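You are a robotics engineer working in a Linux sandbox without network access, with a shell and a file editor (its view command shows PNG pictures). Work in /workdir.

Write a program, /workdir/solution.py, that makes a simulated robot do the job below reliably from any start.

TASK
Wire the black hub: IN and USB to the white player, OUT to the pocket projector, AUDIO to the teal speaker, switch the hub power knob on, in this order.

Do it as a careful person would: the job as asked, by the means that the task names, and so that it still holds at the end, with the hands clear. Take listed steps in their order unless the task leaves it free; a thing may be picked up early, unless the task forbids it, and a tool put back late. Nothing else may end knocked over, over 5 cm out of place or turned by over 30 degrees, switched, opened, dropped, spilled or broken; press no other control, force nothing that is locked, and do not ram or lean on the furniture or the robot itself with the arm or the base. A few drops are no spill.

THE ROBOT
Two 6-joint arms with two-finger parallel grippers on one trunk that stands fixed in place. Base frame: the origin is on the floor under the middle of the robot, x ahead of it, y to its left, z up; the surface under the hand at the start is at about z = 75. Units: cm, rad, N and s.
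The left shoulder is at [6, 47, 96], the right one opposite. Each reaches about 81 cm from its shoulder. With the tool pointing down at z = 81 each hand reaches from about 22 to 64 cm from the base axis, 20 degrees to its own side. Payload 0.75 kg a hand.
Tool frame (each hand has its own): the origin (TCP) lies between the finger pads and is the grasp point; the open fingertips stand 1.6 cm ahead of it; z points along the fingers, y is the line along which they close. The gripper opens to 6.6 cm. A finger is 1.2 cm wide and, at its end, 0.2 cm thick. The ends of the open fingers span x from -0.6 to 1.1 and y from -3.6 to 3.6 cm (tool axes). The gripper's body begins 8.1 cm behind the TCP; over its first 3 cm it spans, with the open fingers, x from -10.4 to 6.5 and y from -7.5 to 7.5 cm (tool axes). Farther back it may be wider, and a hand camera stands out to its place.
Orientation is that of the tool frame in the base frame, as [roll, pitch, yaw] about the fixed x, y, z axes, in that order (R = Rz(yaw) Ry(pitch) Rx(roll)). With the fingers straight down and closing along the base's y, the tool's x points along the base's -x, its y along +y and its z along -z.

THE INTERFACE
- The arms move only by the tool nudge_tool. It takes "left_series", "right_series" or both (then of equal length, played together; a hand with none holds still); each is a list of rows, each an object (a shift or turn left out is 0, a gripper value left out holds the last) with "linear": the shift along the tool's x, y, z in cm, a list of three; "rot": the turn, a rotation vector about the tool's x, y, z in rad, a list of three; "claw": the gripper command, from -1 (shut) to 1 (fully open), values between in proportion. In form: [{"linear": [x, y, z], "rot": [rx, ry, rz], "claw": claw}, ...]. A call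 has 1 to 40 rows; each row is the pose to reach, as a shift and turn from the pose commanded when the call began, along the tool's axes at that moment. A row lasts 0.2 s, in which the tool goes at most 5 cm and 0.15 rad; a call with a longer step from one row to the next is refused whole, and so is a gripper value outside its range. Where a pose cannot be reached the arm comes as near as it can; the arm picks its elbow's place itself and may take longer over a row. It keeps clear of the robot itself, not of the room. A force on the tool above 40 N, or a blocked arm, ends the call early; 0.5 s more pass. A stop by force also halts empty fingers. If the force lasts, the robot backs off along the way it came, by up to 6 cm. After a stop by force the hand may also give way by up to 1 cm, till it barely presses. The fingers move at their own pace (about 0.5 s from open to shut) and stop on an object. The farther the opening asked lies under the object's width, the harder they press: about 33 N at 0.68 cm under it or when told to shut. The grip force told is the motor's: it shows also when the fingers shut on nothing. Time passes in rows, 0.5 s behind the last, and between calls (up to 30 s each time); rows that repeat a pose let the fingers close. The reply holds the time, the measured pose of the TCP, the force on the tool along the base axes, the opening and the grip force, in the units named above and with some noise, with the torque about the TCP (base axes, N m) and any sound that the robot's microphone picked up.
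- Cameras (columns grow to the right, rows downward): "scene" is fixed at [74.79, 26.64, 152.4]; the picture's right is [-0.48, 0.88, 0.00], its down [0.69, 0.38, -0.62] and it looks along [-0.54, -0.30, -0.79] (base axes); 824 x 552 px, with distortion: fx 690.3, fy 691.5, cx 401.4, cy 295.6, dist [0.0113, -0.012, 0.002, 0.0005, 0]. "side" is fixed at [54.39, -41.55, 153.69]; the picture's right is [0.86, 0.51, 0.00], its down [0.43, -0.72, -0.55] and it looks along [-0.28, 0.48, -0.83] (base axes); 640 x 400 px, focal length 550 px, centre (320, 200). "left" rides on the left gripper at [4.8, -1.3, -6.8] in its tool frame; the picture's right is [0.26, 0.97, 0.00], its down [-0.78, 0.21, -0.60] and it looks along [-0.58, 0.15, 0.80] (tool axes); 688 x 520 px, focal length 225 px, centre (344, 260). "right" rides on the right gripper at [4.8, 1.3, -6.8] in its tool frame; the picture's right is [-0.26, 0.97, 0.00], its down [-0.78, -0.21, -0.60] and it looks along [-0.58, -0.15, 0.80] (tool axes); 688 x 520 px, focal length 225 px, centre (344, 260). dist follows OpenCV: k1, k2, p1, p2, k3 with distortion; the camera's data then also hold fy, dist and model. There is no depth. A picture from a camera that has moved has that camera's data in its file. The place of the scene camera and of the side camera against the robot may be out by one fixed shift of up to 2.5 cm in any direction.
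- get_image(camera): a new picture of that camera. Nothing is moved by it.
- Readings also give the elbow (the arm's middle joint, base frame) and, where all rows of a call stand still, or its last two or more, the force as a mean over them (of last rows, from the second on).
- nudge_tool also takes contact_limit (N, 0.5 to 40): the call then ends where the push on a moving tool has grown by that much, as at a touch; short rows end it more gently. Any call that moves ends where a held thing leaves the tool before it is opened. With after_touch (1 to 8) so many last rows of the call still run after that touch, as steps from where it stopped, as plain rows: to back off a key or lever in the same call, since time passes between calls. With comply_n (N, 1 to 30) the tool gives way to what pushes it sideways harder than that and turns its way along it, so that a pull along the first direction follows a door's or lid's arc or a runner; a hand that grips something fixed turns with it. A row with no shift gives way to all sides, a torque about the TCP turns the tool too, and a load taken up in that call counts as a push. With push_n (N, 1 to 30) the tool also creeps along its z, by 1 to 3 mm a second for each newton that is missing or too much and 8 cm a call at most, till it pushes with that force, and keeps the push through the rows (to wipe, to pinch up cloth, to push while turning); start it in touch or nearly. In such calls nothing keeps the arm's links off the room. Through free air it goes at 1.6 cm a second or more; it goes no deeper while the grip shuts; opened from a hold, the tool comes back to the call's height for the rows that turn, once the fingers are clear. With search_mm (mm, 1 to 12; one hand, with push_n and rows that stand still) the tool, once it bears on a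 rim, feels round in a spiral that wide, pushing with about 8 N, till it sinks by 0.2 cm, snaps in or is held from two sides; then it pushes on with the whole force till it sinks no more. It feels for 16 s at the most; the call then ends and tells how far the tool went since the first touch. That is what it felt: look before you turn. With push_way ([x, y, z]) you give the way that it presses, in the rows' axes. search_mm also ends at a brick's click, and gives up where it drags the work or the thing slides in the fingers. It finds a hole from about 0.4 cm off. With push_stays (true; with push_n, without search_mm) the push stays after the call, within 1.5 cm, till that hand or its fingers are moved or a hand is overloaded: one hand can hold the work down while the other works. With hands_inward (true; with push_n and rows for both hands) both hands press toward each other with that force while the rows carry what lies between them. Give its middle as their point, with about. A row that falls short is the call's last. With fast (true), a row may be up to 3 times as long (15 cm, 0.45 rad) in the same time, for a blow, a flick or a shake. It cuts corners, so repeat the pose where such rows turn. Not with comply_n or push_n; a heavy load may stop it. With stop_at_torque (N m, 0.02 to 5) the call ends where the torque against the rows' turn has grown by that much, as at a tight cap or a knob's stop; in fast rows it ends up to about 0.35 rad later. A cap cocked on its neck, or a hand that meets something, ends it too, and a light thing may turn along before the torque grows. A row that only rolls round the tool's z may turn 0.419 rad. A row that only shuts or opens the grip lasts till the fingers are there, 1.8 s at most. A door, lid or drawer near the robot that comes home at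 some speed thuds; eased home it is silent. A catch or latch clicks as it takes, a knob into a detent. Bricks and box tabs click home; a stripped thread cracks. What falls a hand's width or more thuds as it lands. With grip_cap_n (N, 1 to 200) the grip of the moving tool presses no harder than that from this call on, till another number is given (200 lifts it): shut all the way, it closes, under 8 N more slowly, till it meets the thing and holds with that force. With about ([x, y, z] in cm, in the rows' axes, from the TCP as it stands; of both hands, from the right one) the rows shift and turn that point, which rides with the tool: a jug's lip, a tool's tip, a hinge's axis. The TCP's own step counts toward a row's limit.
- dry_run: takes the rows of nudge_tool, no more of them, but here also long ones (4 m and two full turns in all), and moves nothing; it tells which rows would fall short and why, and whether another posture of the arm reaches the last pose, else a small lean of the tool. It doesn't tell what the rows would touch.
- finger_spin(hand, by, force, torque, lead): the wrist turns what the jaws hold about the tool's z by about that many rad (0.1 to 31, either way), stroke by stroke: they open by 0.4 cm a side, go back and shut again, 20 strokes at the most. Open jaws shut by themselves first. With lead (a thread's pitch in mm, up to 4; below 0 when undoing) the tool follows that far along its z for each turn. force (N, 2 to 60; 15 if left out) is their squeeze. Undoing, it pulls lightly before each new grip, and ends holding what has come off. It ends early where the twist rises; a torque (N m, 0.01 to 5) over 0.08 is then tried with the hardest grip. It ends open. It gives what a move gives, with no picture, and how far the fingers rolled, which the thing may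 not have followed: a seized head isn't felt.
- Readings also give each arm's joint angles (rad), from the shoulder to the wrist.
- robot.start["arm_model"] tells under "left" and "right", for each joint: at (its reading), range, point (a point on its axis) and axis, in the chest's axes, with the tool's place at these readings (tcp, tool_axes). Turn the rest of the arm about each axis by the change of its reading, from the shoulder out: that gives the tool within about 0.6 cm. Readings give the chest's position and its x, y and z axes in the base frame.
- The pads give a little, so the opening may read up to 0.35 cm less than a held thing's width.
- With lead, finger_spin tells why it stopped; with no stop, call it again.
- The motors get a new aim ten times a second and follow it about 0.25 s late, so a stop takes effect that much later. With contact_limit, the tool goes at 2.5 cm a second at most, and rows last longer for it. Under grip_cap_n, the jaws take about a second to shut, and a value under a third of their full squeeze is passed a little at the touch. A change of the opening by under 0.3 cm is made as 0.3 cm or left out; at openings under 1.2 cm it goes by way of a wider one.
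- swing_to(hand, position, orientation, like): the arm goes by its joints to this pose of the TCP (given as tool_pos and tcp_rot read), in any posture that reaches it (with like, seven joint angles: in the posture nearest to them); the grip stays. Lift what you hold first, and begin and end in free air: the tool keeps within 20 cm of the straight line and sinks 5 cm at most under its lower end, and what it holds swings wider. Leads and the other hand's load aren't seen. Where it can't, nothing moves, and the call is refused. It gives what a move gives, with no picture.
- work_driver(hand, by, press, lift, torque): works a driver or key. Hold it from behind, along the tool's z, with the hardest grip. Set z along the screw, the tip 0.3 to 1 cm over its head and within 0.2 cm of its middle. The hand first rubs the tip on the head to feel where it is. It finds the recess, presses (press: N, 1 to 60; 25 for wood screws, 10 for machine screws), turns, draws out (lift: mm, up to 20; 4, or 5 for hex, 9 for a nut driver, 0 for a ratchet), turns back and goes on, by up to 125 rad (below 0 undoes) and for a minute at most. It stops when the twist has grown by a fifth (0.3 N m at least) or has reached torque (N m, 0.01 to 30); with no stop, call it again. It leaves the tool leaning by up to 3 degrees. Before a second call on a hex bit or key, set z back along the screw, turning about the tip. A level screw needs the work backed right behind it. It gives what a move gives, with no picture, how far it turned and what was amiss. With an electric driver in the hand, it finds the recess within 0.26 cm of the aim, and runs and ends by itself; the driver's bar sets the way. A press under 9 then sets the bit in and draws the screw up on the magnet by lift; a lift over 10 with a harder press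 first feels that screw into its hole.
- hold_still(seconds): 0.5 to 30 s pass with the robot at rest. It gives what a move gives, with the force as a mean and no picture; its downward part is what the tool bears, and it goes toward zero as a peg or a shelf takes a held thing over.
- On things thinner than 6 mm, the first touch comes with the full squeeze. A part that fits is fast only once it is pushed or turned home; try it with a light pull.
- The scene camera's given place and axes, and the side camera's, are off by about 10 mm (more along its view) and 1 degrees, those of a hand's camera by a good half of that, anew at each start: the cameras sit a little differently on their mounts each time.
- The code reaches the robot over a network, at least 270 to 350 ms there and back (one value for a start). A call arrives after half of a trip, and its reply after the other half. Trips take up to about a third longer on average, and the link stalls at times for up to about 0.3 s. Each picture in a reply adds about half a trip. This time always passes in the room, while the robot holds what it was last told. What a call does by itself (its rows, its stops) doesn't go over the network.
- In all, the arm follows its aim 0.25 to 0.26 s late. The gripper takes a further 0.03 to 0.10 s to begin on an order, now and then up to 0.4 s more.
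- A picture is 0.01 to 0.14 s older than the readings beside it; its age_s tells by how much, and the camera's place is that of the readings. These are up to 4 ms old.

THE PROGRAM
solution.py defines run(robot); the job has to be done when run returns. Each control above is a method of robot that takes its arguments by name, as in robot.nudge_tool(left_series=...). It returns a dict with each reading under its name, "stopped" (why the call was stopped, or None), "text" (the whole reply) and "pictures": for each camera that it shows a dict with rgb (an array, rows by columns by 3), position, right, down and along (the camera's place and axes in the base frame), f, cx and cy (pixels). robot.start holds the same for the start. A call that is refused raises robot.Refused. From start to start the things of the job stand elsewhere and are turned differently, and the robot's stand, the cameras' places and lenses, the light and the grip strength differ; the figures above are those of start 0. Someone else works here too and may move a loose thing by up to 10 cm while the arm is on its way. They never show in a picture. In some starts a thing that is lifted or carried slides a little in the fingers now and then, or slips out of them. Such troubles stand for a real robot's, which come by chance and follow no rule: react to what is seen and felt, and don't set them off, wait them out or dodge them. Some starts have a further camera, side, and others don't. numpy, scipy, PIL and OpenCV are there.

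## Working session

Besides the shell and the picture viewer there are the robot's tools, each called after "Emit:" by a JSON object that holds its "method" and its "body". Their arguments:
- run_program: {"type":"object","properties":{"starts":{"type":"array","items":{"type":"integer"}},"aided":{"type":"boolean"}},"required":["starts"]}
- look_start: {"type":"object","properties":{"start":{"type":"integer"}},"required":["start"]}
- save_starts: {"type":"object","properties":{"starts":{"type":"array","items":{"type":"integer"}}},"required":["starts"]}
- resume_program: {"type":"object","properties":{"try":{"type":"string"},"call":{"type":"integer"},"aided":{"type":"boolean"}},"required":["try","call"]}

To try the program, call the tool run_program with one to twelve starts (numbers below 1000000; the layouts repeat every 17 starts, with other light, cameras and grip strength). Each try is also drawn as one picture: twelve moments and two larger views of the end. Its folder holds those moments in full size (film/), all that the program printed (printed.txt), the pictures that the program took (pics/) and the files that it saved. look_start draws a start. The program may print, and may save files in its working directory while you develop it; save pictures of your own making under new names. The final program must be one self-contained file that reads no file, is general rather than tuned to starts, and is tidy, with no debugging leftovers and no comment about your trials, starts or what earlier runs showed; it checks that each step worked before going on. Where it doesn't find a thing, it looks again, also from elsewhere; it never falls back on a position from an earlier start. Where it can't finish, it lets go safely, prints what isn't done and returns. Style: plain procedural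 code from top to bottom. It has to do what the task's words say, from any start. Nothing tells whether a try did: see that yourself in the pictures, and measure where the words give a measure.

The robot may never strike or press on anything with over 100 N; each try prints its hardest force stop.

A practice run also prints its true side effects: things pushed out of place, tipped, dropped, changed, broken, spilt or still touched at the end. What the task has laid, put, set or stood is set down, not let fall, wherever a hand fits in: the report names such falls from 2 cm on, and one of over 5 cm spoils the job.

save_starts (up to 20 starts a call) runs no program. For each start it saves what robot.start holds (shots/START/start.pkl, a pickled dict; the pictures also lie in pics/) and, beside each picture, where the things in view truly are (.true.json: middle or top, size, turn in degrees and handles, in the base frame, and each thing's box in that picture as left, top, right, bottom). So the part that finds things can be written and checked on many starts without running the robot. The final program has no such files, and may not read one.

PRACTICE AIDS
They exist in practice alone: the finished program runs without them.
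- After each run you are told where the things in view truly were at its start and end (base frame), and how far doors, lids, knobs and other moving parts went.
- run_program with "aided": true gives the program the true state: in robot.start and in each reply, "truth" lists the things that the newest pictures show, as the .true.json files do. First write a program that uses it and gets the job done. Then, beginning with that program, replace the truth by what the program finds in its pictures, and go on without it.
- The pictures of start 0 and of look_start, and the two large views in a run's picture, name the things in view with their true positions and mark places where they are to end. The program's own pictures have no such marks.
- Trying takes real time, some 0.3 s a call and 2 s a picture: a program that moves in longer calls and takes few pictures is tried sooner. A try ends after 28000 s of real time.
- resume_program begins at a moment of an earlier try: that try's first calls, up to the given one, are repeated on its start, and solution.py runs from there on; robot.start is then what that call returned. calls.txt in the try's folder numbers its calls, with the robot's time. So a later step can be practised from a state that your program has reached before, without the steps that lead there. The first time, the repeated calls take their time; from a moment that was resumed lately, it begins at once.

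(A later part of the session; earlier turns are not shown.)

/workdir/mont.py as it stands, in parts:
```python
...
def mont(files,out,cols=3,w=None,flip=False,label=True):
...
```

```bash
cd /workdir && cat src/f_job.py; cat src/dev.py 2>/dev/null || cat dev.py
```

```text
# ---------------------------------------------------------------- planning a grip

PAD = np.array([0.3, 0, 1.15])
TILTS = np.radians([25, 30, 35, 18, 10, 40])
CARRY_HEIGHT = 9.0


def hand_points(hand, opening):
    """Points on the outside of the fingers, the rail and the camera, in the tool frame."""
    profile = ((1.6, -0.1, 1.1, 0.25), (0, -0.7, 1.2, 0.7), (-1, -1.2, 1.4, 1.0), (-2, -1.8, 1.7, 1.5),
               (-3, -2.3, 2.1, 1.95), (-4, -2.8, 2.9, 2.35), (-5, -2.9, 3.0, 2.65), (-6, -2.2, 2.2, 2.7))
    points = [(x, side * (opening / 2 + thick), z) for z, *xs, thick in profile for x in xs for side in (-1, 1)]
    points += [(x, y, -7.6) for x in (-2.6, 2.4) for y in np.linspace(-7.5, 7.5, 11)]
    return np.array(points + [(x, -SIDE[hand] * y, z) for x, z in ((5.2, -7.2), (6.2, -8.3)) for y in (0, 3.2)])


def seated_box(name):
    return socket_at(name) - (4.4, 1.0, 0.6), socket_at(name) + (0, 1.0, 0.6)


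def clearance(hand, p, R, opening):
    """Distance from the hand to the devices and to the plugs that are in."""
    points = (hand_points(hand, opening) @ R.T + p)[:, None]
    boxes = np.array(list(FIXTURES) + [seated_box(name) for name in S.done])
    return np.maximum(boxes[:, 0] - points, points - boxes[:, 1]).max(2).min()


def grip_pose(colour, plug, style):
    """Tool pose with the pads on the plug's sides and the fingertips just above what it lies on."""
    lead = LEADS[colour]
    R = tool_axes(heading_of(plug.R) + np.pi * style.reversed, style.tilt, style.lean)
    p = plug.p - plug.R[:, 0] * style.back - R @ PAD
    tips = hand_points(style.hand, lead.width + 1.0)[:4] @ R.T
    p[2] = max(plug.p[2] - lead.height / 2 - 0.3, 0) + 0.08 - tips[:, 2].min()
    sideways = R[:, 1] * [1, 1, 0]
    return p + sideways * ((plug.p - p) @ R[:, 1]) / (sideways @ R[:, 1]), R


def grip_styles(colour, plug, hands, back, reverse=(False,)):
    """The ways in which a hand can take this plug, the plainest first."""
    for lean in (0, 0.08, -0.08, 0.18, -0.18, 0.35, -0.35):
        for hand in hands:
            for tilt in TILTS:
                for flip in reverse:
                    style = SimpleNamespace(hand=hand, tilt=tilt, lean=lean, back=back, reversed=flip)
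                    p, R = grip_pose(colour, plug, style)
                    if clearance(hand, p, R, LEADS[colour].width + 1.0) > 0.15 and reaches(hand, p, R):
                        yield style


def hold_of(colour, plug, p, R):
    """The plug's pose in the tool frame, once the pads have squared and centred it."""
    along = R.T @ plug.R[:, 0] * [1, 0, 1]
    along /= norm(along)
    across = Y * np.sign((R.T @ np.cross(Z, plug.R[:, 0]))[1])
    return SimpleNamespace(p=R.T @ (plug.p - p) * [1, 0, 1], R=np.array([along, across, np.cross(along, across)]).T)


def carrying(hold, p, R):
    """Tool pose that puts the held plug at this pose."""
    tool = R @ hold.R.T
    return p - tool @ hold.p, tool


def seated_pose(colour, hand, hold, socket):
    """Tool pose with the held plug home in the socket; None if that is out of reach."""
    for roll in (0,) if LEADS[colour].flat else (0, 0.15, 0.3, 0.45):
        pose = carrying(hold, socket_at(socket), turn(-roll * SIDE[hand] * X))
        if reaches(hand, *pose):
            return pose
    return None


def direct_style(colour, plug, hands, socket, back):
    """A grip with which one hand brings the plug from where it lies into the socket."""
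    for style in grip_styles(colour, plug, hands, back):
        if seated_pose(colour, style.hand, hold_of(colour, plug, *grip_pose(colour, plug, style)), socket):
            return style
    return None


# ---------------------------------------------------------------- taking a plug

def use(hand):
    """Only one hand is over the work at a time."""
    if S.working not in (None, hand):
        park(S.working)
    S.working = hand


def search(colour, hands):
    """Look over the table from one place after another till a loose plug of this lead shows."""
    for hand in hands:
        use(hand)
        side = SIDE[hand]
        for x, y, distance, heading, tilt in ((-11, 19, 30, -0.26, -0.15), (-8, 8, 22, -0.26, 0.1),
                                              (-17, 22, 22, 0.4, 0), (-7, 28, 22, -0.8, 0.1), (-17, 4, 22, -0.26, -0.1)):
            view = look_at(hand, (x, y * side, 0), distance, tool_axes(heading * side, tilt), 2.0)
            plugs = find_plugs(view, colour)
            note('search', colour, [(plug.p.round(1).tolist(), round(np.degrees(heading_of(plug.R))), round(plug.support, 2)) for plug in plugs])
            plugs = [plug for plug in plugs if plug.support > 0.55]
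            if plugs:
                return plugs[:2]
    raise Trouble(f"no loose plug of the {colour} lead is in sight")


def take(colour, plug, style):
    """Close in on the plug under the hand's camera and grip it; returns its pose in the tool frame."""
    hand, lead = style.hand, LEADS[colour]
    use(hand)
    for _ in range(3):
        p, R = grip_pose(colour, plug, style)
        above = p - R[:, 2] * 5.5
        move(hand, [(above + 4 * Z, R), (above, R)], opening=lead.width + 1.0)
        DEV.tag = 'near'
        seen = [fit for fit in find_plugs(look(hand), colour) if fit.support > 0.45]
        if not seen:
            raise Miss("the plug is not where it was")
        before, plug = plug, min(seen, key=lambda fit: norm(fit.p - plug.p))
        note('near', plug.p, np.degrees(heading_of(plug.R)), plug.support, 'moved', plug.p - before.p); truth_note(colour, plug)
        if norm(plug.p - before.p) < 1.0 and plug.R[:, 0] @ before.R[:, 0] > 0.97:
            break
        if clearance(hand, *grip_pose(colour, plug, style), lead.width + 1.0) < 0.1 or \
                not reaches(hand, *grip_pose(colour, plug, style)):
            raise Miss("the plug has moved")
    p, R = grip_pose(colour, plug, style)
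    glide(hand, p, R, R[:, 2], (2.2, 1.2, 0.5, 0))
    DEV.tag = 'down'
    plug = fit_plug(look(hand), colour, plug.p, plug.R, (0.3, 0.3, 0.05, 0.02, 0.03, 0.1), 8)
    note('down', plug.p, plug.support); truth_note(colour, plug)
    if plug.support < 0.35:
        raise Miss("the plug is not between the fingers")
    opening = grip(hand, 0)
    if not lead.width - 0.4 < opening < lead.width + 0.12:
        raise Miss(f"the fingers closed to {opening:.2f} cm")
    DEV.tag = 'gripped'
    view = look(hand)
    p, R = tool_pose(hand)
    if plug.p[2] < lead.height / 2 + 0.2 and abs(plug.R[2, 0]) < 0.07:
        plug.p[2], plug.R = lead.height / 2, turn(heading_of(plug.R) * Z)
    hold = hold_of(colour, plug, p, R)
    plug = fit_plug(view, colour, p + R @ hold.p, R @ hold.R, (0.3, 0.15, 0.006, 0.015, 0.006, 0.015), 6)
    note('gripped', opening, 'prior', hold.p, 'fit', R.T @ (plug.p - p), np.degrees(turn_of(hold.R.T @ R.T @ plug.R)), plug.support); truth_note(colour, plug)
    S.hold = SimpleNamespace(p=R.T @ (plug.p - p), R=R.T @ plug.R)
    DEV.views[-1]['hold'] = vars(S.hold); DEV.views[-1]['colour'] = colour
    carry(hand, p + (CARRY_HEIGHT - plug.p[2]) * Z, R, 1.5)


def check_hold(colour, hand):
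    """Look at the held plug; returns its pose in the tool frame as it is now."""
    DEV.tag = 'held'
    view = look(hand)
    if S.arm[hand].opening < LEADS[colour].width - 0.45:
        raise Miss("the plug slipped out")
    p, R = tool_pose(hand)
    was, pivot = (p + R @ S.hold.p, R @ S.hold.R), (S.hold.p - PAD) @ S.hold.R[:, 0]
    firm = fit_plug(view, colour, *was, (0.025, 0.06, 0.025, 0.015, 0.025, 0.012), 6, pivot)
    slid = fit_plug(view, colour, *was, (0.3, 0.1, 0.3, 0.02, 0.2, 0.02), 14, pivot)
    plug = slid if slid.support > firm.support + 0.17 else firm
    DEV.views[-1]['hold'] = vars(S.hold); DEV.views[-1]['colour'] = colour
    note('held', *[x for f in (firm, slid) for x in (was[1].T @ (f.p - was[0]), np.degrees(turn_of(was[1].T @ f.R)).round(1), f.support)], 'SLID' if plug is slid else '')
    if plug.support < 0.35:
        raise Miss("the plug has turned in the fingers")
    hold = SimpleNamespace(p=R.T @ (plug.p - p), R=R.T @ plug.R)
    if plug is slid:
        S.hold = hold
    return hold


def let_go(hand, opening):
    """Open the fingers and draw them back and up."""
    grip(hand, opening)
    p, R = tool_pose(hand)
    move(hand, [(p - R[:, 2] * 2.5 + 1.5 * Z, R)], step=1.0)
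    regain(hand)


# ---------------------------------------------------------------- plugging in

def press(hand, p, R, correction, point, force, rock=0.0):
    """Lean on the plug with this force, rocking it about its nose; returns how far it is from home."""
    shift = correction * (0, 1, 1) + (0.08 + tool_pose(hand)[0][0] - p[0]) * X
    tilts = [turn(rock * axis) for axis in ((Z, -Z, Y, -Y) if rock else ()) for _ in range(2)] + [np.eye(3)] * 3
    send(hand, [creeping_aim(hand, point + tilt @ (p - point) + shift, tilt @ R, X, force, point) for tilt in tilts])
    error = tool_pose(hand)[0] - p
    note('press', force, rock, error, 'F', S.arm[hand].force.round())
    return -error[0]


def push_home(colour, hand, p, R, point):
    """Feel the plug into the socket and lean on it till it snaps in; returns how far it is from home."""
    nose, gaps = LEADS[colour].nose, []
    correction = glide(hand, p, R, X, nose + np.array([0.9, 0.65, 0.45, 0.3, 0.17, 0.05]))
    S.snapped = False
    for force in (0, 3, 6, 9, 12, 15, 18, 21, 24, 27, 30, 33, 33):
        jammed = force > 15 and gaps[-2] - gaps[-1] < 0.06
        gaps.append(press(hand, p, R, correction, point, force, 0.03 * jammed))
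        on_the_rim = force >= 9 and gaps[-1] > nose - 0.2 and gaps[-3] - gaps[-1] < 0.07
        if S.snapped or on_the_rim or S.arm[hand].lost:
            break
    note('RESULT', colour, 'snap' if S.snapped else 'NO', force, np.array(gaps))
    here = tool_pose(hand)[0] + correction * (0, 1, 1)
    send(hand, [creeping_aim(hand, here, R, X, share * force * (not S.arm[hand].lost), point) for share in (0.6, 0.3, 0)])
    return 0.0 if S.snapped else gaps[-1]


def home_pose(colour, hand, socket):
    """Tool pose that puts the plug into the socket, as it is seen to sit in the fingers now."""
    hold = check_hold(colour, hand)
    p, R = seated_pose(colour, hand, hold, socket) or carrying(hold, socket_at(socket), np.eye(3))
    if clearance(hand, p, R, LEADS[colour].width) < 0 or stretch(hand, p, R) > REACH + 0.6:
        raise Miss("the plug has slid in the fingers")
    return p, R


def carry(hand, p, R, step):
    if not move(hand, [(p, R)], step=step):
        raise Miss("the move with the plug was stopped")


def plug_in(colour, hand, socket):
    """Bring the held plug before the socket and push it in, trying a little aside where it meets the rim."""
    stand_off = (LEADS[colour].nose + 1.3) * X
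    for height in (CARRY_HEIGHT - SOCKET_Z, 0):
        p, R = home_pose(colour, hand, socket)
        carry(hand, p - stand_off + height * Z, R, 1.5)
    for dy, dz in ((0, 0), (0, 0), (0, 0.13), (0, -0.13), (0.12, 0), (-0.12, 0), (0, 0.27), (0, -0.27)):
        p, R = home_pose(colour, hand, socket)
        if push_home(colour, hand, p + (0, dy, dz), R, socket_at(socket)) < 0.12:
            return let_go(hand, LEADS[colour].width + 1.0)
        carry(hand, p - stand_off, R, 0.5)
        regain(hand)
    raise Miss(f"the plug did not go into {socket}")


def is_seated(view, colour, socket):
    plug = max((fit_plug(view, colour, socket_at(socket) - out * X, np.eye(3), (0.4, 0.04, 0.04, 0.02, 0.1, 0.02), 4)
                for out in (0, 0.5)), key=lambda fit: fit.support)
    note('seated', socket, plug.p - socket_at(socket), np.degrees(turn_of(plug.R)), plug.support); truth_note(colour, plug)
    return plug.support > 0.3 and plug.p[0] > -0.3


def lay_down(colour, hand, spot, heading):
    """Set the held plug flat on the table."""
    p, R = carrying(check_hold(colour, hand), np.array([*spot, LEADS[colour].height / 2 + 0.1]), turn(heading * Z))
    move(hand, [(p + (CARRY_HEIGHT - 0.7) * Z, R)], step=2.0)
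    move(hand, [(p + 1.5 * Z, R)], step=1.5)
    glide(hand, p, R, -Z, (0.6, 0))
    let_go(hand, LEADS[colour].width + 1.0)


def relocate(colour, plug, hands, socket, back):
    """Move a plug that no hand can bring to its socket to a place from where one can."""
    for style in grip_styles(colour, plug, hands, back, (False, True)):
        hold = hold_of(colour, plug, *grip_pose(colour, plug, style))
        for x, dy, heading in ((-10, -5, 0), (-10, 5, 0), (-13, -6, -0.8), (-13, 6, 0.8), (-12, -6, -1.5), (-12, 6, 1.5)):
            spot = SimpleNamespace(p=np.array([x, SOCKETS[socket][1] + dy, LEADS[colour].height / 2]), R=turn(heading * Z))
            if reaches(style.hand, *carrying(hold, spot.p, spot.R)) and direct_style(colour, spot, hands, socket, back):
                note('RELOCATE', vars(style), spot.p, heading)
                take(colour, plug, style)
                return lay_down(colour, style.hand, spot.p[:2], heading)
    raise Miss("no hand can take the plug where it lies")


def connect(colour, attempt):
    """Bring one loose plug of this lead into one of its free sockets."""
    sockets = [name for name in LEADS[colour].sockets if name not in S.done]
    hands = HANDS if SOCKETS[sockets[0]][1] > 0 else HANDS[::-1]
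    back = (1.5, 2.1, 1.1)[attempt % 3]
    DEV.tag = 'search'
    plugs = sorted(search(colour, hands if S.working != hands[1] or attempt == 0 else hands[::-1]), key=lambda plug: -plug.p[0])
    for plug in plugs:
        for socket in sockets:
            style = direct_style(colour, plug, hands, socket, back)
            if style:
                note('PLAN', colour, socket, style.hand, np.degrees([style.tilt, style.lean]), style.back)
                take(colour, plug, style)
                plug_in(colour, style.hand, socket)
                DEV.tag = 'seated'
                if not is_seated(look(style.hand), colour, socket):
                    raise Miss(f"the plug does not sit in {socket}")
                S.done.append(socket)
                return
    relocate(colour, plugs[0], hands, sockets[0], back)


def back_off(hand):
    """Leave whatever is in the fingers on the table and draw back."""
    p, R = tool_pose(hand)
    if 0.3 < S.arm[hand].opening and S.reply[hand + "_grasp_force"] > 5 and p[2] > 3.5:
        spot = np.array([min(p[0], -9), p[1], p[2]])
        move(hand, [(spot, R)], step=1.0)
        spot[2] = 0.35 - (hand_points(hand, 2.0)[:4] @ R.T)[:, 2].min()
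        move(hand, [(spot, R)], step=1.0)
    let_go(hand, 3.2)


def wire(colour):
    for attempt in range(10):
        if all(name in S.done for name in LEADS[colour].sockets):
            return
        mark(colour)
        try:
            connect(colour, S.misses)
            S.misses = 0
        except Miss as miss:
            note('MISS', colour, miss); print(colour, miss)
            S.misses += 1
            back_off(S.working)
        p, R = tool_pose(S.working)
        move(S.working, [((p[0], p[1], max(p[2], 14)), R)])
    raise Trouble(f"the {colour} lead is not plugged in")


# ---------------------------------------------------------------- the knob

KNOB = np.array([5.1, 0, 7.8])
KNOB_ON = -np.pi / 4


def pointer_angle(view):
    """Direction of the red mark on the knob's top; None if it does not show."""
    angles = np.radians(np.arange(-180, 180, 2))
    spokes = np.stack([np.cos(angles), np.sin(angles), 0 * angles], -1)[:, None] * np.linspace(0.45, 1.0, 8)[:, None]
    red = sample(colour_map(view, "red"), project(view, KNOB + spokes)).mean(1)
    if red.max() < 0.25:
        return None
    near = np.abs(wrap(angles - angles[red.argmax()])) < 0.5
    return float(np.angle((red * near) @ np.exp(1j * angles)))


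def knob_pose(heading, tilt):
    R = tool_axes(heading, tilt)
    p = KNOB - R @ (0.35, 0, 0.8)
    p[2] = 6.45 - (hand_points("left", 2.4)[:4] @ R.T)[:, 2].min()
    return p, R


def knob_stroke():
    """The hand, tilt and headings of the widest turn that an arm can make at the knob."""
    for half in (0.85, 0.6, 0.45, 0.3):
        for tilt in np.radians([20, 26, 32, 38]):
            for hand in HANDS:
                way = KNOB - to_board(S.arm[hand].points[1], np.eye(3))[0]
                heading = np.arctan2(way[1], way[0])
                if all(reaches(hand, *knob_pose(heading + end, tilt)) for end in (half, -half)):
                    return hand, tilt, heading, half
    raise Trouble("no hand reaches the knob")


def switch_on():
    hand, tilt, heading, half = knob_stroke()
    use(hand)
    for _ in range(7):
        DEV.tag = 'knob'
        angle = pointer_angle(look_at(hand, KNOB, 15, tool_axes(heading, 0.45), 4.0))
        note('knob', hand, np.degrees([tilt, heading, half]), None if angle is None else np.degrees(angle), [t.get('now') for t in DEV.truth or [] if 'knob' in t['name']])
        if angle is None:
            continue
        left = wrap(angle - KNOB_ON)
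        if left < 0.07:
            return
        sweep = min(left + 0.07, 2 * half)
        p, R = knob_pose(heading + sweep / 2, tilt)
        move(hand, [(p - R[:, 2] * 4, R)])
        glide(hand, p, R, R[:, 2], (1.5, 0.6, 0))
        if grip(hand, 0) > 2.0:
            move(hand, [knob_pose(heading + sweep * share, tilt) for share in np.linspace(0.5, -0.5, 20)[1:]], rest=1)
            note('turned', S.reply[hand + '_ft_torque'], S.arm[hand].force)
        let_go(hand, 4.0)
    raise Trouble("the knob is not at ON")


def begin(robot):
    S.robot, S.reply = robot, robot.start
    S.arm = {hand: load_arm(robot.start, hand) for hand in HANDS}
    S.labels, S.sightings = make_labels(), []
    S.shapes = {colour: plug_shape(colour) for colour in LEADS}
    S.guess = np.zeros(len(FIT_DOUBT))
    S.guess[:3] = 48, 0, TABLE_HEIGHT
    S.fit, S.doubt = S.guess.copy(), np.diag(FIT_DOUBT ** 2)
    S.done, S.working, S.snapped, S.misses = [], None, False, 0


def run(robot):
    if RESUME:
        restore(robot, RESUME); S.reply = robot.start
    else:
        begin(robot)
        park("left")
        for hand in HANDS[::-1]:
            use(hand)
            DEV.tag = 'survey'
            survey(hand)
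    for colour in LEADS:
        wire(colour)
    mark('knob')
    switch_on()
    park(S.working)

# ---- development only
import pickle, traceback, time
DEV = SimpleNamespace(lines=[], views=[], calls=[], n=0, truth=None, t=0)
def fmt(a):
    if isinstance(a, (np.ndarray, list, tuple)):
        try: return '[' + ' '.join(('%.2f' % v).rstrip('0').rstrip('.') for v in np.ravel(a)) + ']'
        except Exception: return str(a)
    if isinstance(a, (float, np.floating)): return '%.2f' % a
    return str(a)
def note(*a):
    DEV.lines.append('%d %.0fs ' % (DEV.n, DEV.t) + ' '.join(fmt(x) for x in a))
def keep(view):
    d = {k: v for k, v in vars(view).items() if k not in ('shades', 'maps', 'leads', 'true')}
    d.update(n=DEV.n, tool=tool_pose(view.hand), truth=DEV.truth, fit=S.fit.copy(), tag=getattr(DEV, 'tag', ''),
             true=None if view.true is None else (view.true.p, view.true.R))
    DEV.views.append(d)
class Spy:
    def __init__(s, robot): s.r = robot; s.start = robot.start; s.Refused = robot.Refused; DEV.truth = robot.start.get('truth')
    def __getattr__(s, name):
        def call(**kw):
            r = getattr(s.r, name)(**kw)
            DEV.n += 1; DEV.t = r.get('time_s', DEV.t)
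            if r.get('truth'): DEV.truth = r['truth']
            DEV.calls.append((name, kw, {k: v for k, v in r.items() if k != 'pictures'}))
            if r.get('stopped'): note('STOPPED', r['stopped'])
            for l in r['text'].split('\n'):
                if not l.startswith(('left_', 'right_', 'chest', 'time_s', 'taken', 'left joints', 'right joints')): note('TEXT', l)
            return r
        return call
_run = run
def run(robot):
    t = time.process_time()
    try: _run(Spy(robot))
    except Exception:
        note(traceback.format_exc()); print(traceback.format_exc()[-600:])
    finally:
        open('notes.txt', 'w').write('\n'.join(DEV.lines) + '\n')
        pickle.dump(dict(views=DEV.views, calls=DEV.calls, start={k: v for k, v in robot.start.items() if k != 'pictures'},
                         arm={h: vars(a) for h, a in S.arm.items()}, fit=S.fit), open('dev.pkl', 'wb'))
        print('cpu %.0f' % (time.process_time() - t), ' ' * getattr(DEV, 'pad', 0))

def mark(name, **extra):
    state = {k: v for k, v in vars(S).items() if k not in ('robot', 'reply', 'overview')}
    pickle.dump((state, extra, DEV.n), open('mark_%s_%d.pkl' % (name, DEV.n), 'wb'))
    note('MARK', name)
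def restore(robot, path):
    state, extra, DEV.n = pickle.load(open(path, 'rb'))
    vars(S).update(state); S.robot = robot
    return SimpleNamespace(**extra)

def truth_note(colour, plug):
    if not DEV.truth: return
    if not hasattr(S, 'knob'): S.knob = [u for u in S.robot.start['truth'] if 'knob' in u['name']][0]['centre']
    c = plug.p + plug.R[:, 0] * (LEADS[colour].nose - 4.4) / 2
    ts = [(np.array(t['centre']) - [S.knob[0] - 5.0, S.knob[1], 75], t) for t in DEV.truth if t['name'].startswith(colour) and t['name'].endswith('plug')]
    if ts:
        t = min(ts, key=lambda t: norm(t[0] - c))
        DEV.lines[-1] += ' || est-true ' + fmt(c - t[0]) + ' yaw %d tilt %s' % (t[1]['yaw'] + 90, t[1].get('tilt'))
RESUME = None
```

```bash
cd /workdir && cat ds.py pv.py show.py t14.py; ls runs; ls shots
```

```text
import pickle, glob, numpy as np, cv2, sys, os
from PIL import Image
def load_src(*files):
    g={}; g['note']=lambda *a:None; g['keep']=lambda v:None
    exec(''.join(open('/workdir/src/'+f).read() for f in files), g); return g
from types import SimpleNamespace as NS
np.set_printoptions(precision=2,suppress=True,linewidth=200)
def load(v):
    v.rgb=np.array(Image.open(v.file).convert('RGB')); v.shades=cv2.GaussianBlur(np.float32(v.rgb),(0,0),0.55); v.maps={}; v.leads=None; return v
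def views(run, lazy=False):
    d=pickle.load(open(run+'/dev.pkl','rb'))
    files=[f for f in sorted(glob.glob(run+'/pics/*.png'), key=lambda f:int(os.path.basename(f).split('_')[0])) if f.endswith(('left.png','right.png')) and not os.path.basename(f).startswith('000')]
    files=files[-len(d['views']):]
    tr=d['start'].get('truth'); knob=[u for u in tr if 'knob' in u['name']][0]['centre'] if tr else None
    out=[]
    for v,f in zip(d['views'],files):
        v=NS(**v); v.file=f; v.run=run; assert v.hand in f, (v.hand,f)
        if not lazy: load(v)
        v.plugs=[(t['name'].split()[0],np.array(t['centre'])-[knob[0]-5.2,knob[1],75],np.radians(t['yaw']+90),t.get('tilt')) for t in (v.truth or []) if t['name'].endswith('plug') and t['name'].split()[0] in('red','white','blue','green')]
        out.append(v)
    return out
# pv.py run cols width n1 n2 ...  (views by call number; a-b ranges)
import sys
from ds import *
from mont import mont
run='runs/'+sys.argv[1]; vs=views(run,True); sel=[]
for a in sys.argv[4:]:
    lo,hi=(map(int,a.split('-')) if '-' in a else (int(a),int(a)))
    sel+=[v for v in vs if lo<=v.n<=hi]
ims=[]
for v in sel:
    im=cv2.imread(v.file)[40:400,130:560][::-1,::-1].copy() if not os.environ.get('FULL') else cv2.imread(v.file)[::-1,::-1].copy()
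    cv2.putText(im,'%d %s'%(v.n,v.tag),(4,20),0,0.7,(0,255,255),2); ims.append(im)
mont(ims,'v/a.png',int(sys.argv[2]),int(sys.argv[3]) or None); print(len(ims))
from ds import *
from mont import mont
def draw(g,v,colour,p,R,sc=3,half=(70,85),cm=False,im=None):
    pts,nr=g['plug_outline'](v,colour,p,R)
    px=g['project'](v,pts)
    c=px.mean(0).astype(int); a=np.maximum(c-half,0); b=a+2*np.array(half)
    im=v.rgb[...,::-1]
    if cm: im=np.dstack([np.uint8(g['colour_map'](v,colour)*255)]*3)
    im=cv2.resize(np.ascontiguousarray(im[a[1]:b[1],a[0]:b[0]]),None,fx=sc,fy=sc,interpolation=cv2.INTER_CUBIC)
    for q in px[::2]: cv2.circle(im,tuple(np.int32((q-a+0.5)*sc)),1,(0,255,255),-1)
    cv2.putText(im,'%d %s'%(v.n,v.tag),(4,16),0,0.55,(255,255,255),1)
    return im
from show import *
import time
g=load_src('a_head.py','b_arm.py','c_board.py','e_plugs.py'); globals().update({k:v for k,v in g.items() if not k.startswith('__')})
S.shapes={c:plug_shape(c) for c in LEADS}; S.done=[]
ims=[]
for run,c,ns in [('26','white',(182,180)),('26','white',(189,180)),('26','white',(189,182)),('20','white',(191,193)),('20','white',(191,)),('20','white',(137,135)),('26','red',(90,88)),('26','white',(163,161))]:
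    vs={v.n:v for v in views('runs/011_start'+run,True)}
    vv=[load(vs[n]) for n in ns]; t=time.time()
    S.done=['hub IN','player VIDEO'] if c=='white' else []
    pls=find_plugs(vv,c)
    print(run,ns,'%.1fs'%(time.time()-t))
    for pl in pls:
        cen=pl.p+pl.R[:,0]*(LEADS[c].nose-4.4)/2
        tr=min([p for p in vv[0].plugs if p[0]==c],key=lambda p:np.linalg.norm(p[1]-cen))
        print('   %.2f'%pl.support,pl.on_table,'err',cen-tr[1],'rpy',np.degrees(Rotation.from_matrix(pl.R).as_euler('xyz')).round(),'true',round(np.degrees(tr[2])),tr[3],tr[1])
    if pls: ims.append(draw(g,vv[0],c,pls[0].p,pls[0].R,3,(50,50)))
mont(ims,'v/a.png',4)
002_start0
003_start0
003_start11
003_start3
004_start0
005_start0
006_start0
007_start0
008_start19
008_start20
008_start22
008_start26
008_start31
008_start32
009_start0
010_start0
011_start19
011_start20
011_start22
011_start26
011_start31
011_start32
0
1
10
11
12
13
14
15
16
2
3
4
5
6
7
8
9
```

View /workdir/start0/pics/000_scene.png

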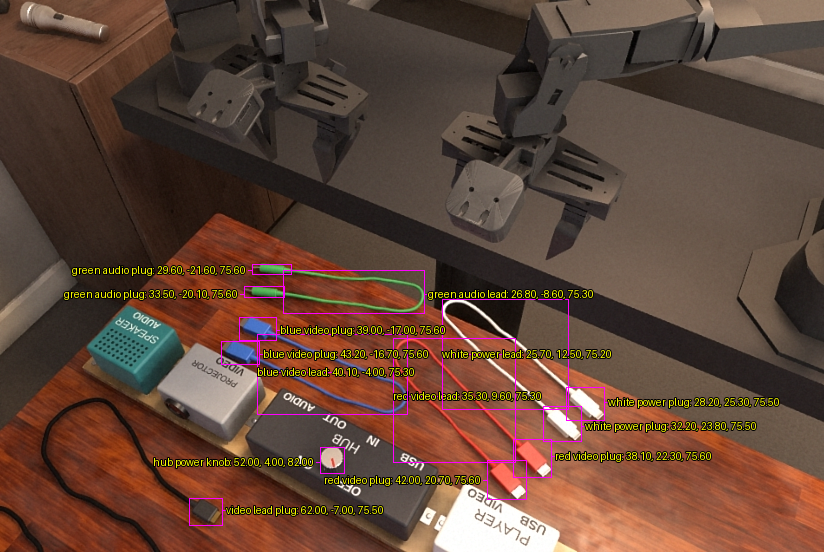

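```bash
cd /workdir && for s in 20 26 32; do echo == $s; grep -E "PLAN|RESULT|MISS|RELOC|STOP|SLID|thud|gripped" runs/011_start$s/notes.txt | cut -c1-200; done; ls runs/011_start20 runs/011_start20/film
```

```text
== 20
36 71s PLAN red hub IN left [25 -10.31] 1.50
45 88s gripped 1.96 prior [-1 -0 2.31] fit [-0.84 -0.09 2.23] [0.23 -0.03 -0.45] 0.62 || est-true [0.17 -0.11 -0] yaw 99 tilt 90
63 118s RESULT red NO 15 [1.02 0.96 0.94 0.85 0.84 0.82]
66 121s held [0.02 0.03 0.12] [-0.1 -3.4 0.9] 0.69 [0.16 0.06 0.16] [0.7 -6.3 1] 0.87 SLID
76 136s RESULT red NO 9 [0.97 0.83 0.83 0.81]
92 161s RESULT red snap 18 [0.93 0.88 0.67 0.61 0.59 0.57 -0.02]
99 172s PLAN red player VIDEO left [25 0] 1.50
108 188s gripped 1.88 prior [-1.13 0 2.05] fit [-1.08 -0.09 2.02] [0.04 -0.13 -0.06] 0.86 || est-true [0.24 0.09 -0] yaw 61 tilt 90
128 219s RESULT red snap 21 [0.94 0.86 0.82 0.71 0.56 0.47 0.3 0.04]
135 229s PLAN white hub USB left [25 0] 1.50
144 245s gripped 1.60 prior [-0.68 0 2.01] fit [-0.64 -0.07 1.99] [-0.26 -0.03 0.45] 0.61 || est-true [0.21 0.02 -0.05] yaw 73 tilt 90
146 248s MISS white the plug has turned in the fingers
153 263s PLAN white hub USB left [25 0] 2.10
162 280s gripped 1.60 prior [-1.54 -0 2.14] fit [-1.57 -0.06 2.15] [-0.11 -0.05 0.26] 0.52 || est-true [0.24 0.14 -0.05] yaw 72 tilt 90
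182 313s RESULT white snap 21 [0.99 0.78 0.76 0.68 0.6 0.46 0.41 -0.07]
189 323s PLAN white player USB left [25 0] 1.50
202 365s gripped 1.60 prior [-0.45 -0 1.88] fit [-0.51 -0.05 1.91] [-0.17 -0.09 -0.02] 0.70 || est-true [0.27 -0.01 -0.05] yaw 81 tilt 90
225 405s STOPPED stopped in row 5 (left hand): the force on the tool passed its limit at 42 N (the readings are from after the stop); the commanded pose is now the measured one
225 405s RESULT white NO 30 [1.75 1.73 1.65 1.51 1.35 1.13 0.99 0.98 0.87 0.86 0.83]
229 409s held [-0.01 0.03 -0.01] [-0.1 0.2 -0.8] 0.44 [-0.12 0.04 -0.23] [-0.2 6.2 -0.4] 0.68 SLID
240 427s RESULT white NO 12 [1.2 1.16 1.09 1.08 1.02]
262 463s RESULT white NO 33 [1.36 1.35 1.23 1.11 1.07 0.96 0.88 0.75 0.74 0.61 0.61 -0.25 -0.27]
266 469s MISS white the plug does not sit in player USB
== 26
40 72s PLAN red hub IN left [25 0] 1.50
49 92s gripped 2.08 prior [-0.91 0 1.81] fit [-1.1 -0.07 1.9] [0.04 0.06 -0.36] 0.71 || est-true [0.18 0.12 -0] yaw 83 tilt 90
51 95s held [0.01 0.02 -0.04] [0.4 0.7 -0] 0.63 [0.16 0.07 -0.16] [0.1 -0.6 0.2] 0.83 SLID
65 115s RESULT red NO 9 [1.04 0.99 0.99 0.98]
68 118s held [0 -0.03 0.02] [-0.1 -0.4 -0.2] 0.15 [0.24 -0.08 -0.06] [-0 13.5 -1.4] 0.35 SLID
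78 134s RESULT red NO 9 [1.59 1.59 1.59 1.59]
81 137s MISS red the plug has turned in the fingers
88 149s PLAN red hub IN left [25 0] 2.10
99 168s gripped 1.89 prior [-1.59 0 2.13] fit [-1.52 0.03 2.09] [0.27 0.02 -0.44] 0.69 || est-true [0.21 0.1 -0] yaw 83 tilt 90
118 197s RESULT red snap 18 [0.9 0.81 0.71 0.66 0.53 0.41 0.18]
125 206s PLAN red player VIDEO left [35 0] 1.50
134 220s gripped 1.92 prior [-0.43 -0 1.94] fit [-0.61 0.11 2.06] [-0.13 -0.1 -0.75] 0.53 || est-true [0.5 0.1 -0.2] yaw -2 tilt 89
136 223s held [-0.01 -0.01 0.04] [-0.7 -1 -0.9] 0.73 [-0.25 -0.06 0.16] [-1.8 0.9 -0.1] 0.91 SLID
154 248s RESULT red snap 21 [0.92 0.82 0.65 0.62 0.51 0.3 0.21 0.01]
161 257s PLAN white hub USB left [30 0] 1.50
170 273s gripped 1.60 prior [-1.09 0 3.02] fit [-1.28 0.11 3.13] [0.16 -0.05 2.11] 0.46 || est-true [0.26 0.2 0.05] yaw 84 tilt 90
172 276s MISS white the plug has turned in the fingers
174 282s STOPPED stopped in row 10 (left hand): the held thing left the tool; the commanded pose is now the measured one
180 293s PLAN white hub USB left [18 20.05] 2.10
182 302s MISS white the plug is not where it was
187 315s PLAN white hub USB left [10 10.31] 1.10
189 323s MISS white the plug is not where it was
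194 337s PLAN white hub USB left [10 10.31] 1.50
196 345s MISS white the plug is not where it was
201 358s PLAN white hub USB left [10 10.31] 2.10
203 367s MISS white the plug is not where it was
208 380s PLAN white hub USB left [10 10.31] 1.10
210 388s MISS white the plug is not where it was
215 401s PLAN white hub USB left [18 20.05] 1.50
217 410s MISS white the plug is not where it was
222 423s PLAN white hub USB left [18 20.05] 2.10
224 432s MISS white the plug is not where it was
229 445s PLAN white hub USB left [10 10.31] 1.10
231 453s MISS white the plug is not where it was
236 465s PLAN white hub USB left [10 10.31] 1.50
238 474s MISS white the plug is not where it was
== 32
36 66s PLAN red hub IN left [10 -4.58] 1.50
45 82s gripped 1.92 prior [-1.17 0 1.66] fit [-1.12 0 1.65] [0.71 0.03 -0.41] 0.84 || est-true [0.12 -0.09 0] yaw 99 tilt 90
64 113s RESULT red snap 18 [0.94 0.81 0.68 0.65 0.63 0.62 0.05]
71 122s PLAN red player VIDEO left [25 0] 1.50
80 137s gripped 1.89 prior [-1.04 0 1.92] fit [-1.01 -0 1.91] [0.19 0.16 -0.17] 0.86 || est-true [0.12 -0.06 -0] yaw 71 tilt 90
82 140s held [0.02 0.01 -0.03] [0.3 0.9 0.6] 0.71 [0.22 0.07 -0.13] [0.2 -1.6 0.2] 0.95 SLID
100 166s RESULT red snap 21 [0.83 0.7 0.65 0.43 0.34 0.2 0.01 -0.15]
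107 175s PLAN white hub USB left [25 0] 1.50
116 192s gripped 1.59 prior [-1.05 -0 1.96] fit [-1.06 -0.01 1.96] [-0.06 -0.13 -0.04] 0.80 || est-true [0.15 0.04 -0.05] yaw 105 tilt 90
132 217s RESULT white NO 9 [1.04 0.93 0.92 0.92]
149 240s RESULT white snap 21 [1.03 0.89 0.85 0.73 0.7 0.56 0.29 0.03]
156 248s PLAN white player USB left [25 0] 1.50
165 264s gripped 1.59 prior [-1.06 -0 1.87] fit [-1.06 -0 1.86] [-0.13 -0.1 -0.04] 0.83 || est-true [0.2 0.03 -0.05] yaw 101 tilt 90
185 297s RESULT white snap 21 [1.01 0.91 0.82 0.67 0.51 0.42 0.4 -0]
193 310s PLAN blue projector VIDEO right [10 4.58] 1.50
202 326s gripped 1.92 prior [-1.23 -0 1.48] fit [-1.22 0.04 1.48] [-1.13 0.04 0.17] 0.88 || est-true [0.18 0.07 0.01] yaw 256 tilt 90
221 356s RESULT blue snap 18 [0.87 0.81 0.64 0.63 0.61 0.59 -0.06]
228 365s RELOCATE {'hand': 'right', 'tilt': np.float64(0.4363323129985824), 'lean': 0, 'back': 1.5, 'reversed': False} [-10 -7.5 0.6] 0
237 381s gripped 1.89 prior [-1.04 -0 1.85] fit [-1.03 0.04 1.86] [-0.34 0.17 0.22] 0.93 || est-true [0.15 0.09 -0] yaw -60 tilt 90
246 397s TEXT heard: thud
248 400s PLAN blue hub OUT left [10 -4.58] 1.50
258 418s gripped 1.92 prior [-1.06 0 1.74] fit [-1.05 0.05 1.73] [-0.21 0.05 -0.33] 0.85 || est-true [0.25 0.14 -0.27] yaw 45 tilt 81
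277 447s RESULT blue snap 18 [0.91 0.72 0.68 0.59 0.49 0.47 -0.14]
285 461s PLAN green hub AUDIO right [25 0] 1.50
294 476s gripped 1.05 prior [-1.12 -0 1.94] fit [-1.14 0.05 1.94] [-0 -0.05 -0.01] 0.78 || est-true [0.11 0.11 -0] yaw -79 tilt 90
310 501s RESULT green NO 9 [1.59 1.3 1.29 1.27]
327 526s RESULT green snap 21 [1.28 1.15 1 0.72 0.6 0.47 0.43 -0.2]
334 535s PLAN green speaker AUDIO right [25 0] 1.50
343 550s gripped 1.08 prior [-1.07 -0 1.79] fit [-1.06 0.02 1.78] [0.02 -0.12 0.46] 0.80 || est-true [0.19 0.13 0] yaw -74 tilt 90
365 585s RESULT green snap 27 [1.43 1.42 1.33 1.29 1.04 0.72 0.69 0.15 0.1 -0.59]
runs/011_start20:
calls.txt
dev.pkl
film
film.png
mark_red_34.pkl
mark_red_97.pkl
mark_white_133.pkl
mark_white_151.pkl
mark_white_187.pkl
mark_white_269.pkl
notes.txt
pics
printed.txt
solution.py

runs/011_start20/film:
00_0s.png
01_26s.png
02_53s.png
03_85s.png
04_110s.png
05_138s.png
06_178s.png
07_222s.png
08_278s.png
09_349s.png
10_430s.png
11_520s.png
```

```bash
cd /workdir && cat mont.py; python3 - <<'E'
from mont import mont
import cv2
ims=[cv2.imread(f'shots/{k}/pics/000_scene.png')[180:552,100:720] for k in (2,3,5,9,14,15)]
mont(ims,'v/a.png',2)
E
```

```text
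import sys,cv2,numpy as np
def mont(files,out,cols=3,w=None,flip=False,label=True):
    ims=[]
    for f in files:
        i=cv2.imread(f) if isinstance(f,str) else f
        if flip: i=i[::-1,::-1].copy()
        if w: i=cv2.resize(i,(w,int(i.shape[0]*w/i.shape[1])),interpolation=cv2.INTER_AREA if w<i.shape[1] else cv2.INTER_CUBIC)
        if isinstance(f,str) and label: cv2.putText(i,f.split('/')[-1][:-4],(4,16),0,0.5,(0,255,255),1)
        ims.append(i)
    H=max(i.shape[0] for i in ims);W=max(i.shape[1] for i in ims)
    rows=(len(ims)+cols-1)//cols
    o=np.zeros((rows*H,cols*W,3),np.uint8)
    for k,i in enumerate(ims):
        o[k//cols*H:k//cols*H+i.shape[0],k%cols*W:k%cols*W+i.shape[1]]=i
    cv2.imwrite(out,o)
if __name__=='__main__':
    a=sys.argv[1:]; flip=False
    if a[0]=='-f': flip=True; a=a[1:]
    mont(a[3:],a[0],int(a[1]),int(a[2]) or None,flip)
```

View /workdir/v/a.png

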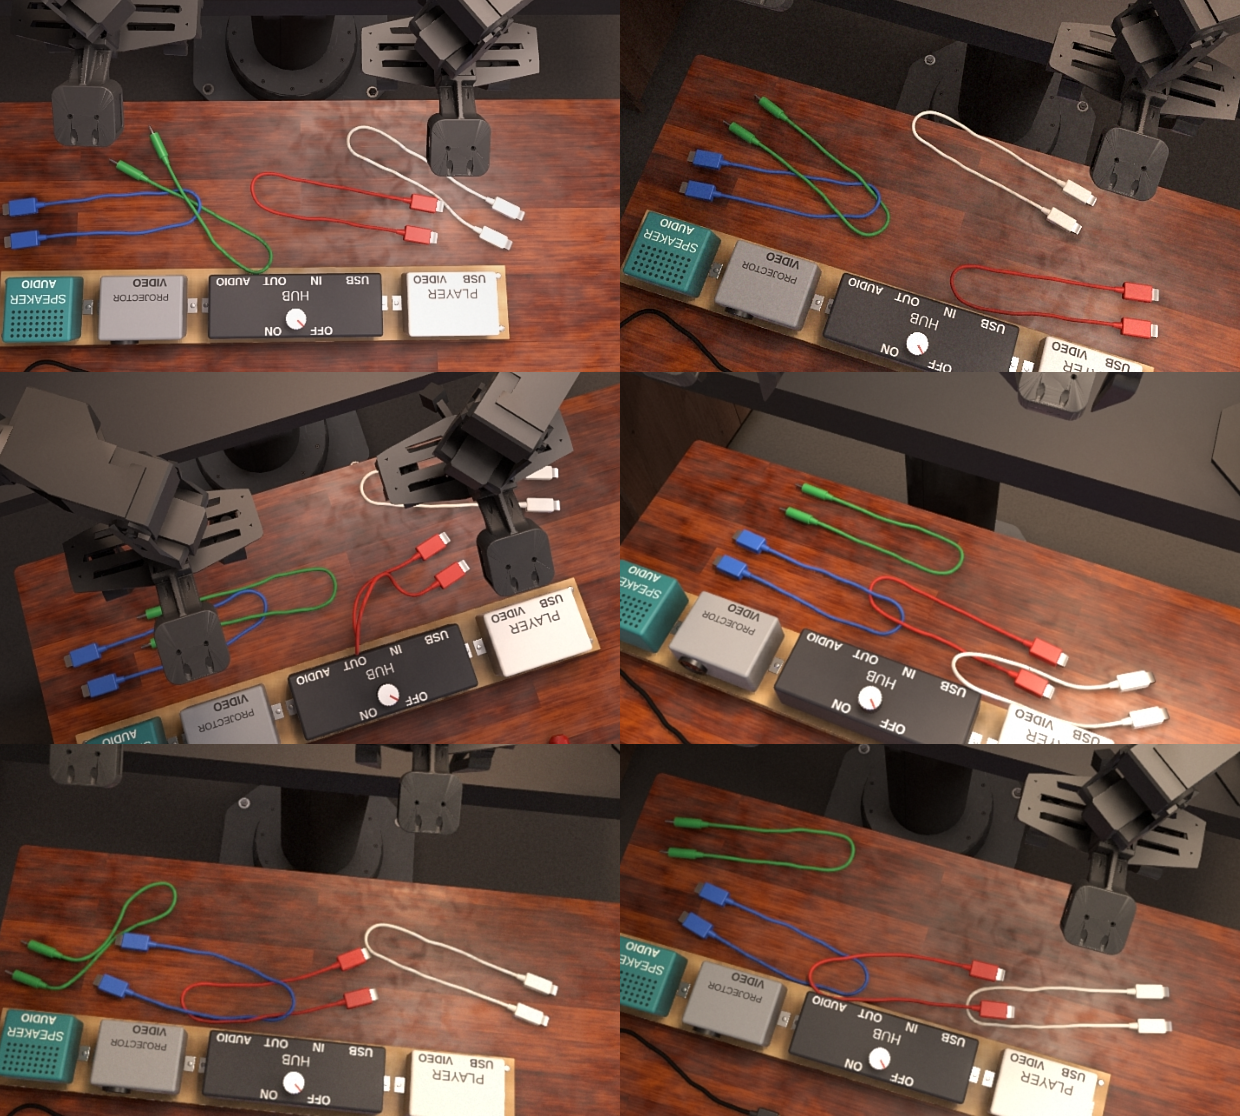

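```bash
cd /workdir && python3 pv.py 011_start20 3 0 135-147 && cp v/a.png v/b.png; python3 - <<'E'
from mont import mont
import cv2
ims=[cv2.imread(f'shots/{k}/pics/000_scene.png')[180:552,100:720] for k in (2,3,5,9,14,15)]
mont(ims,'v/a.png',2)
E
```

```text
5
```

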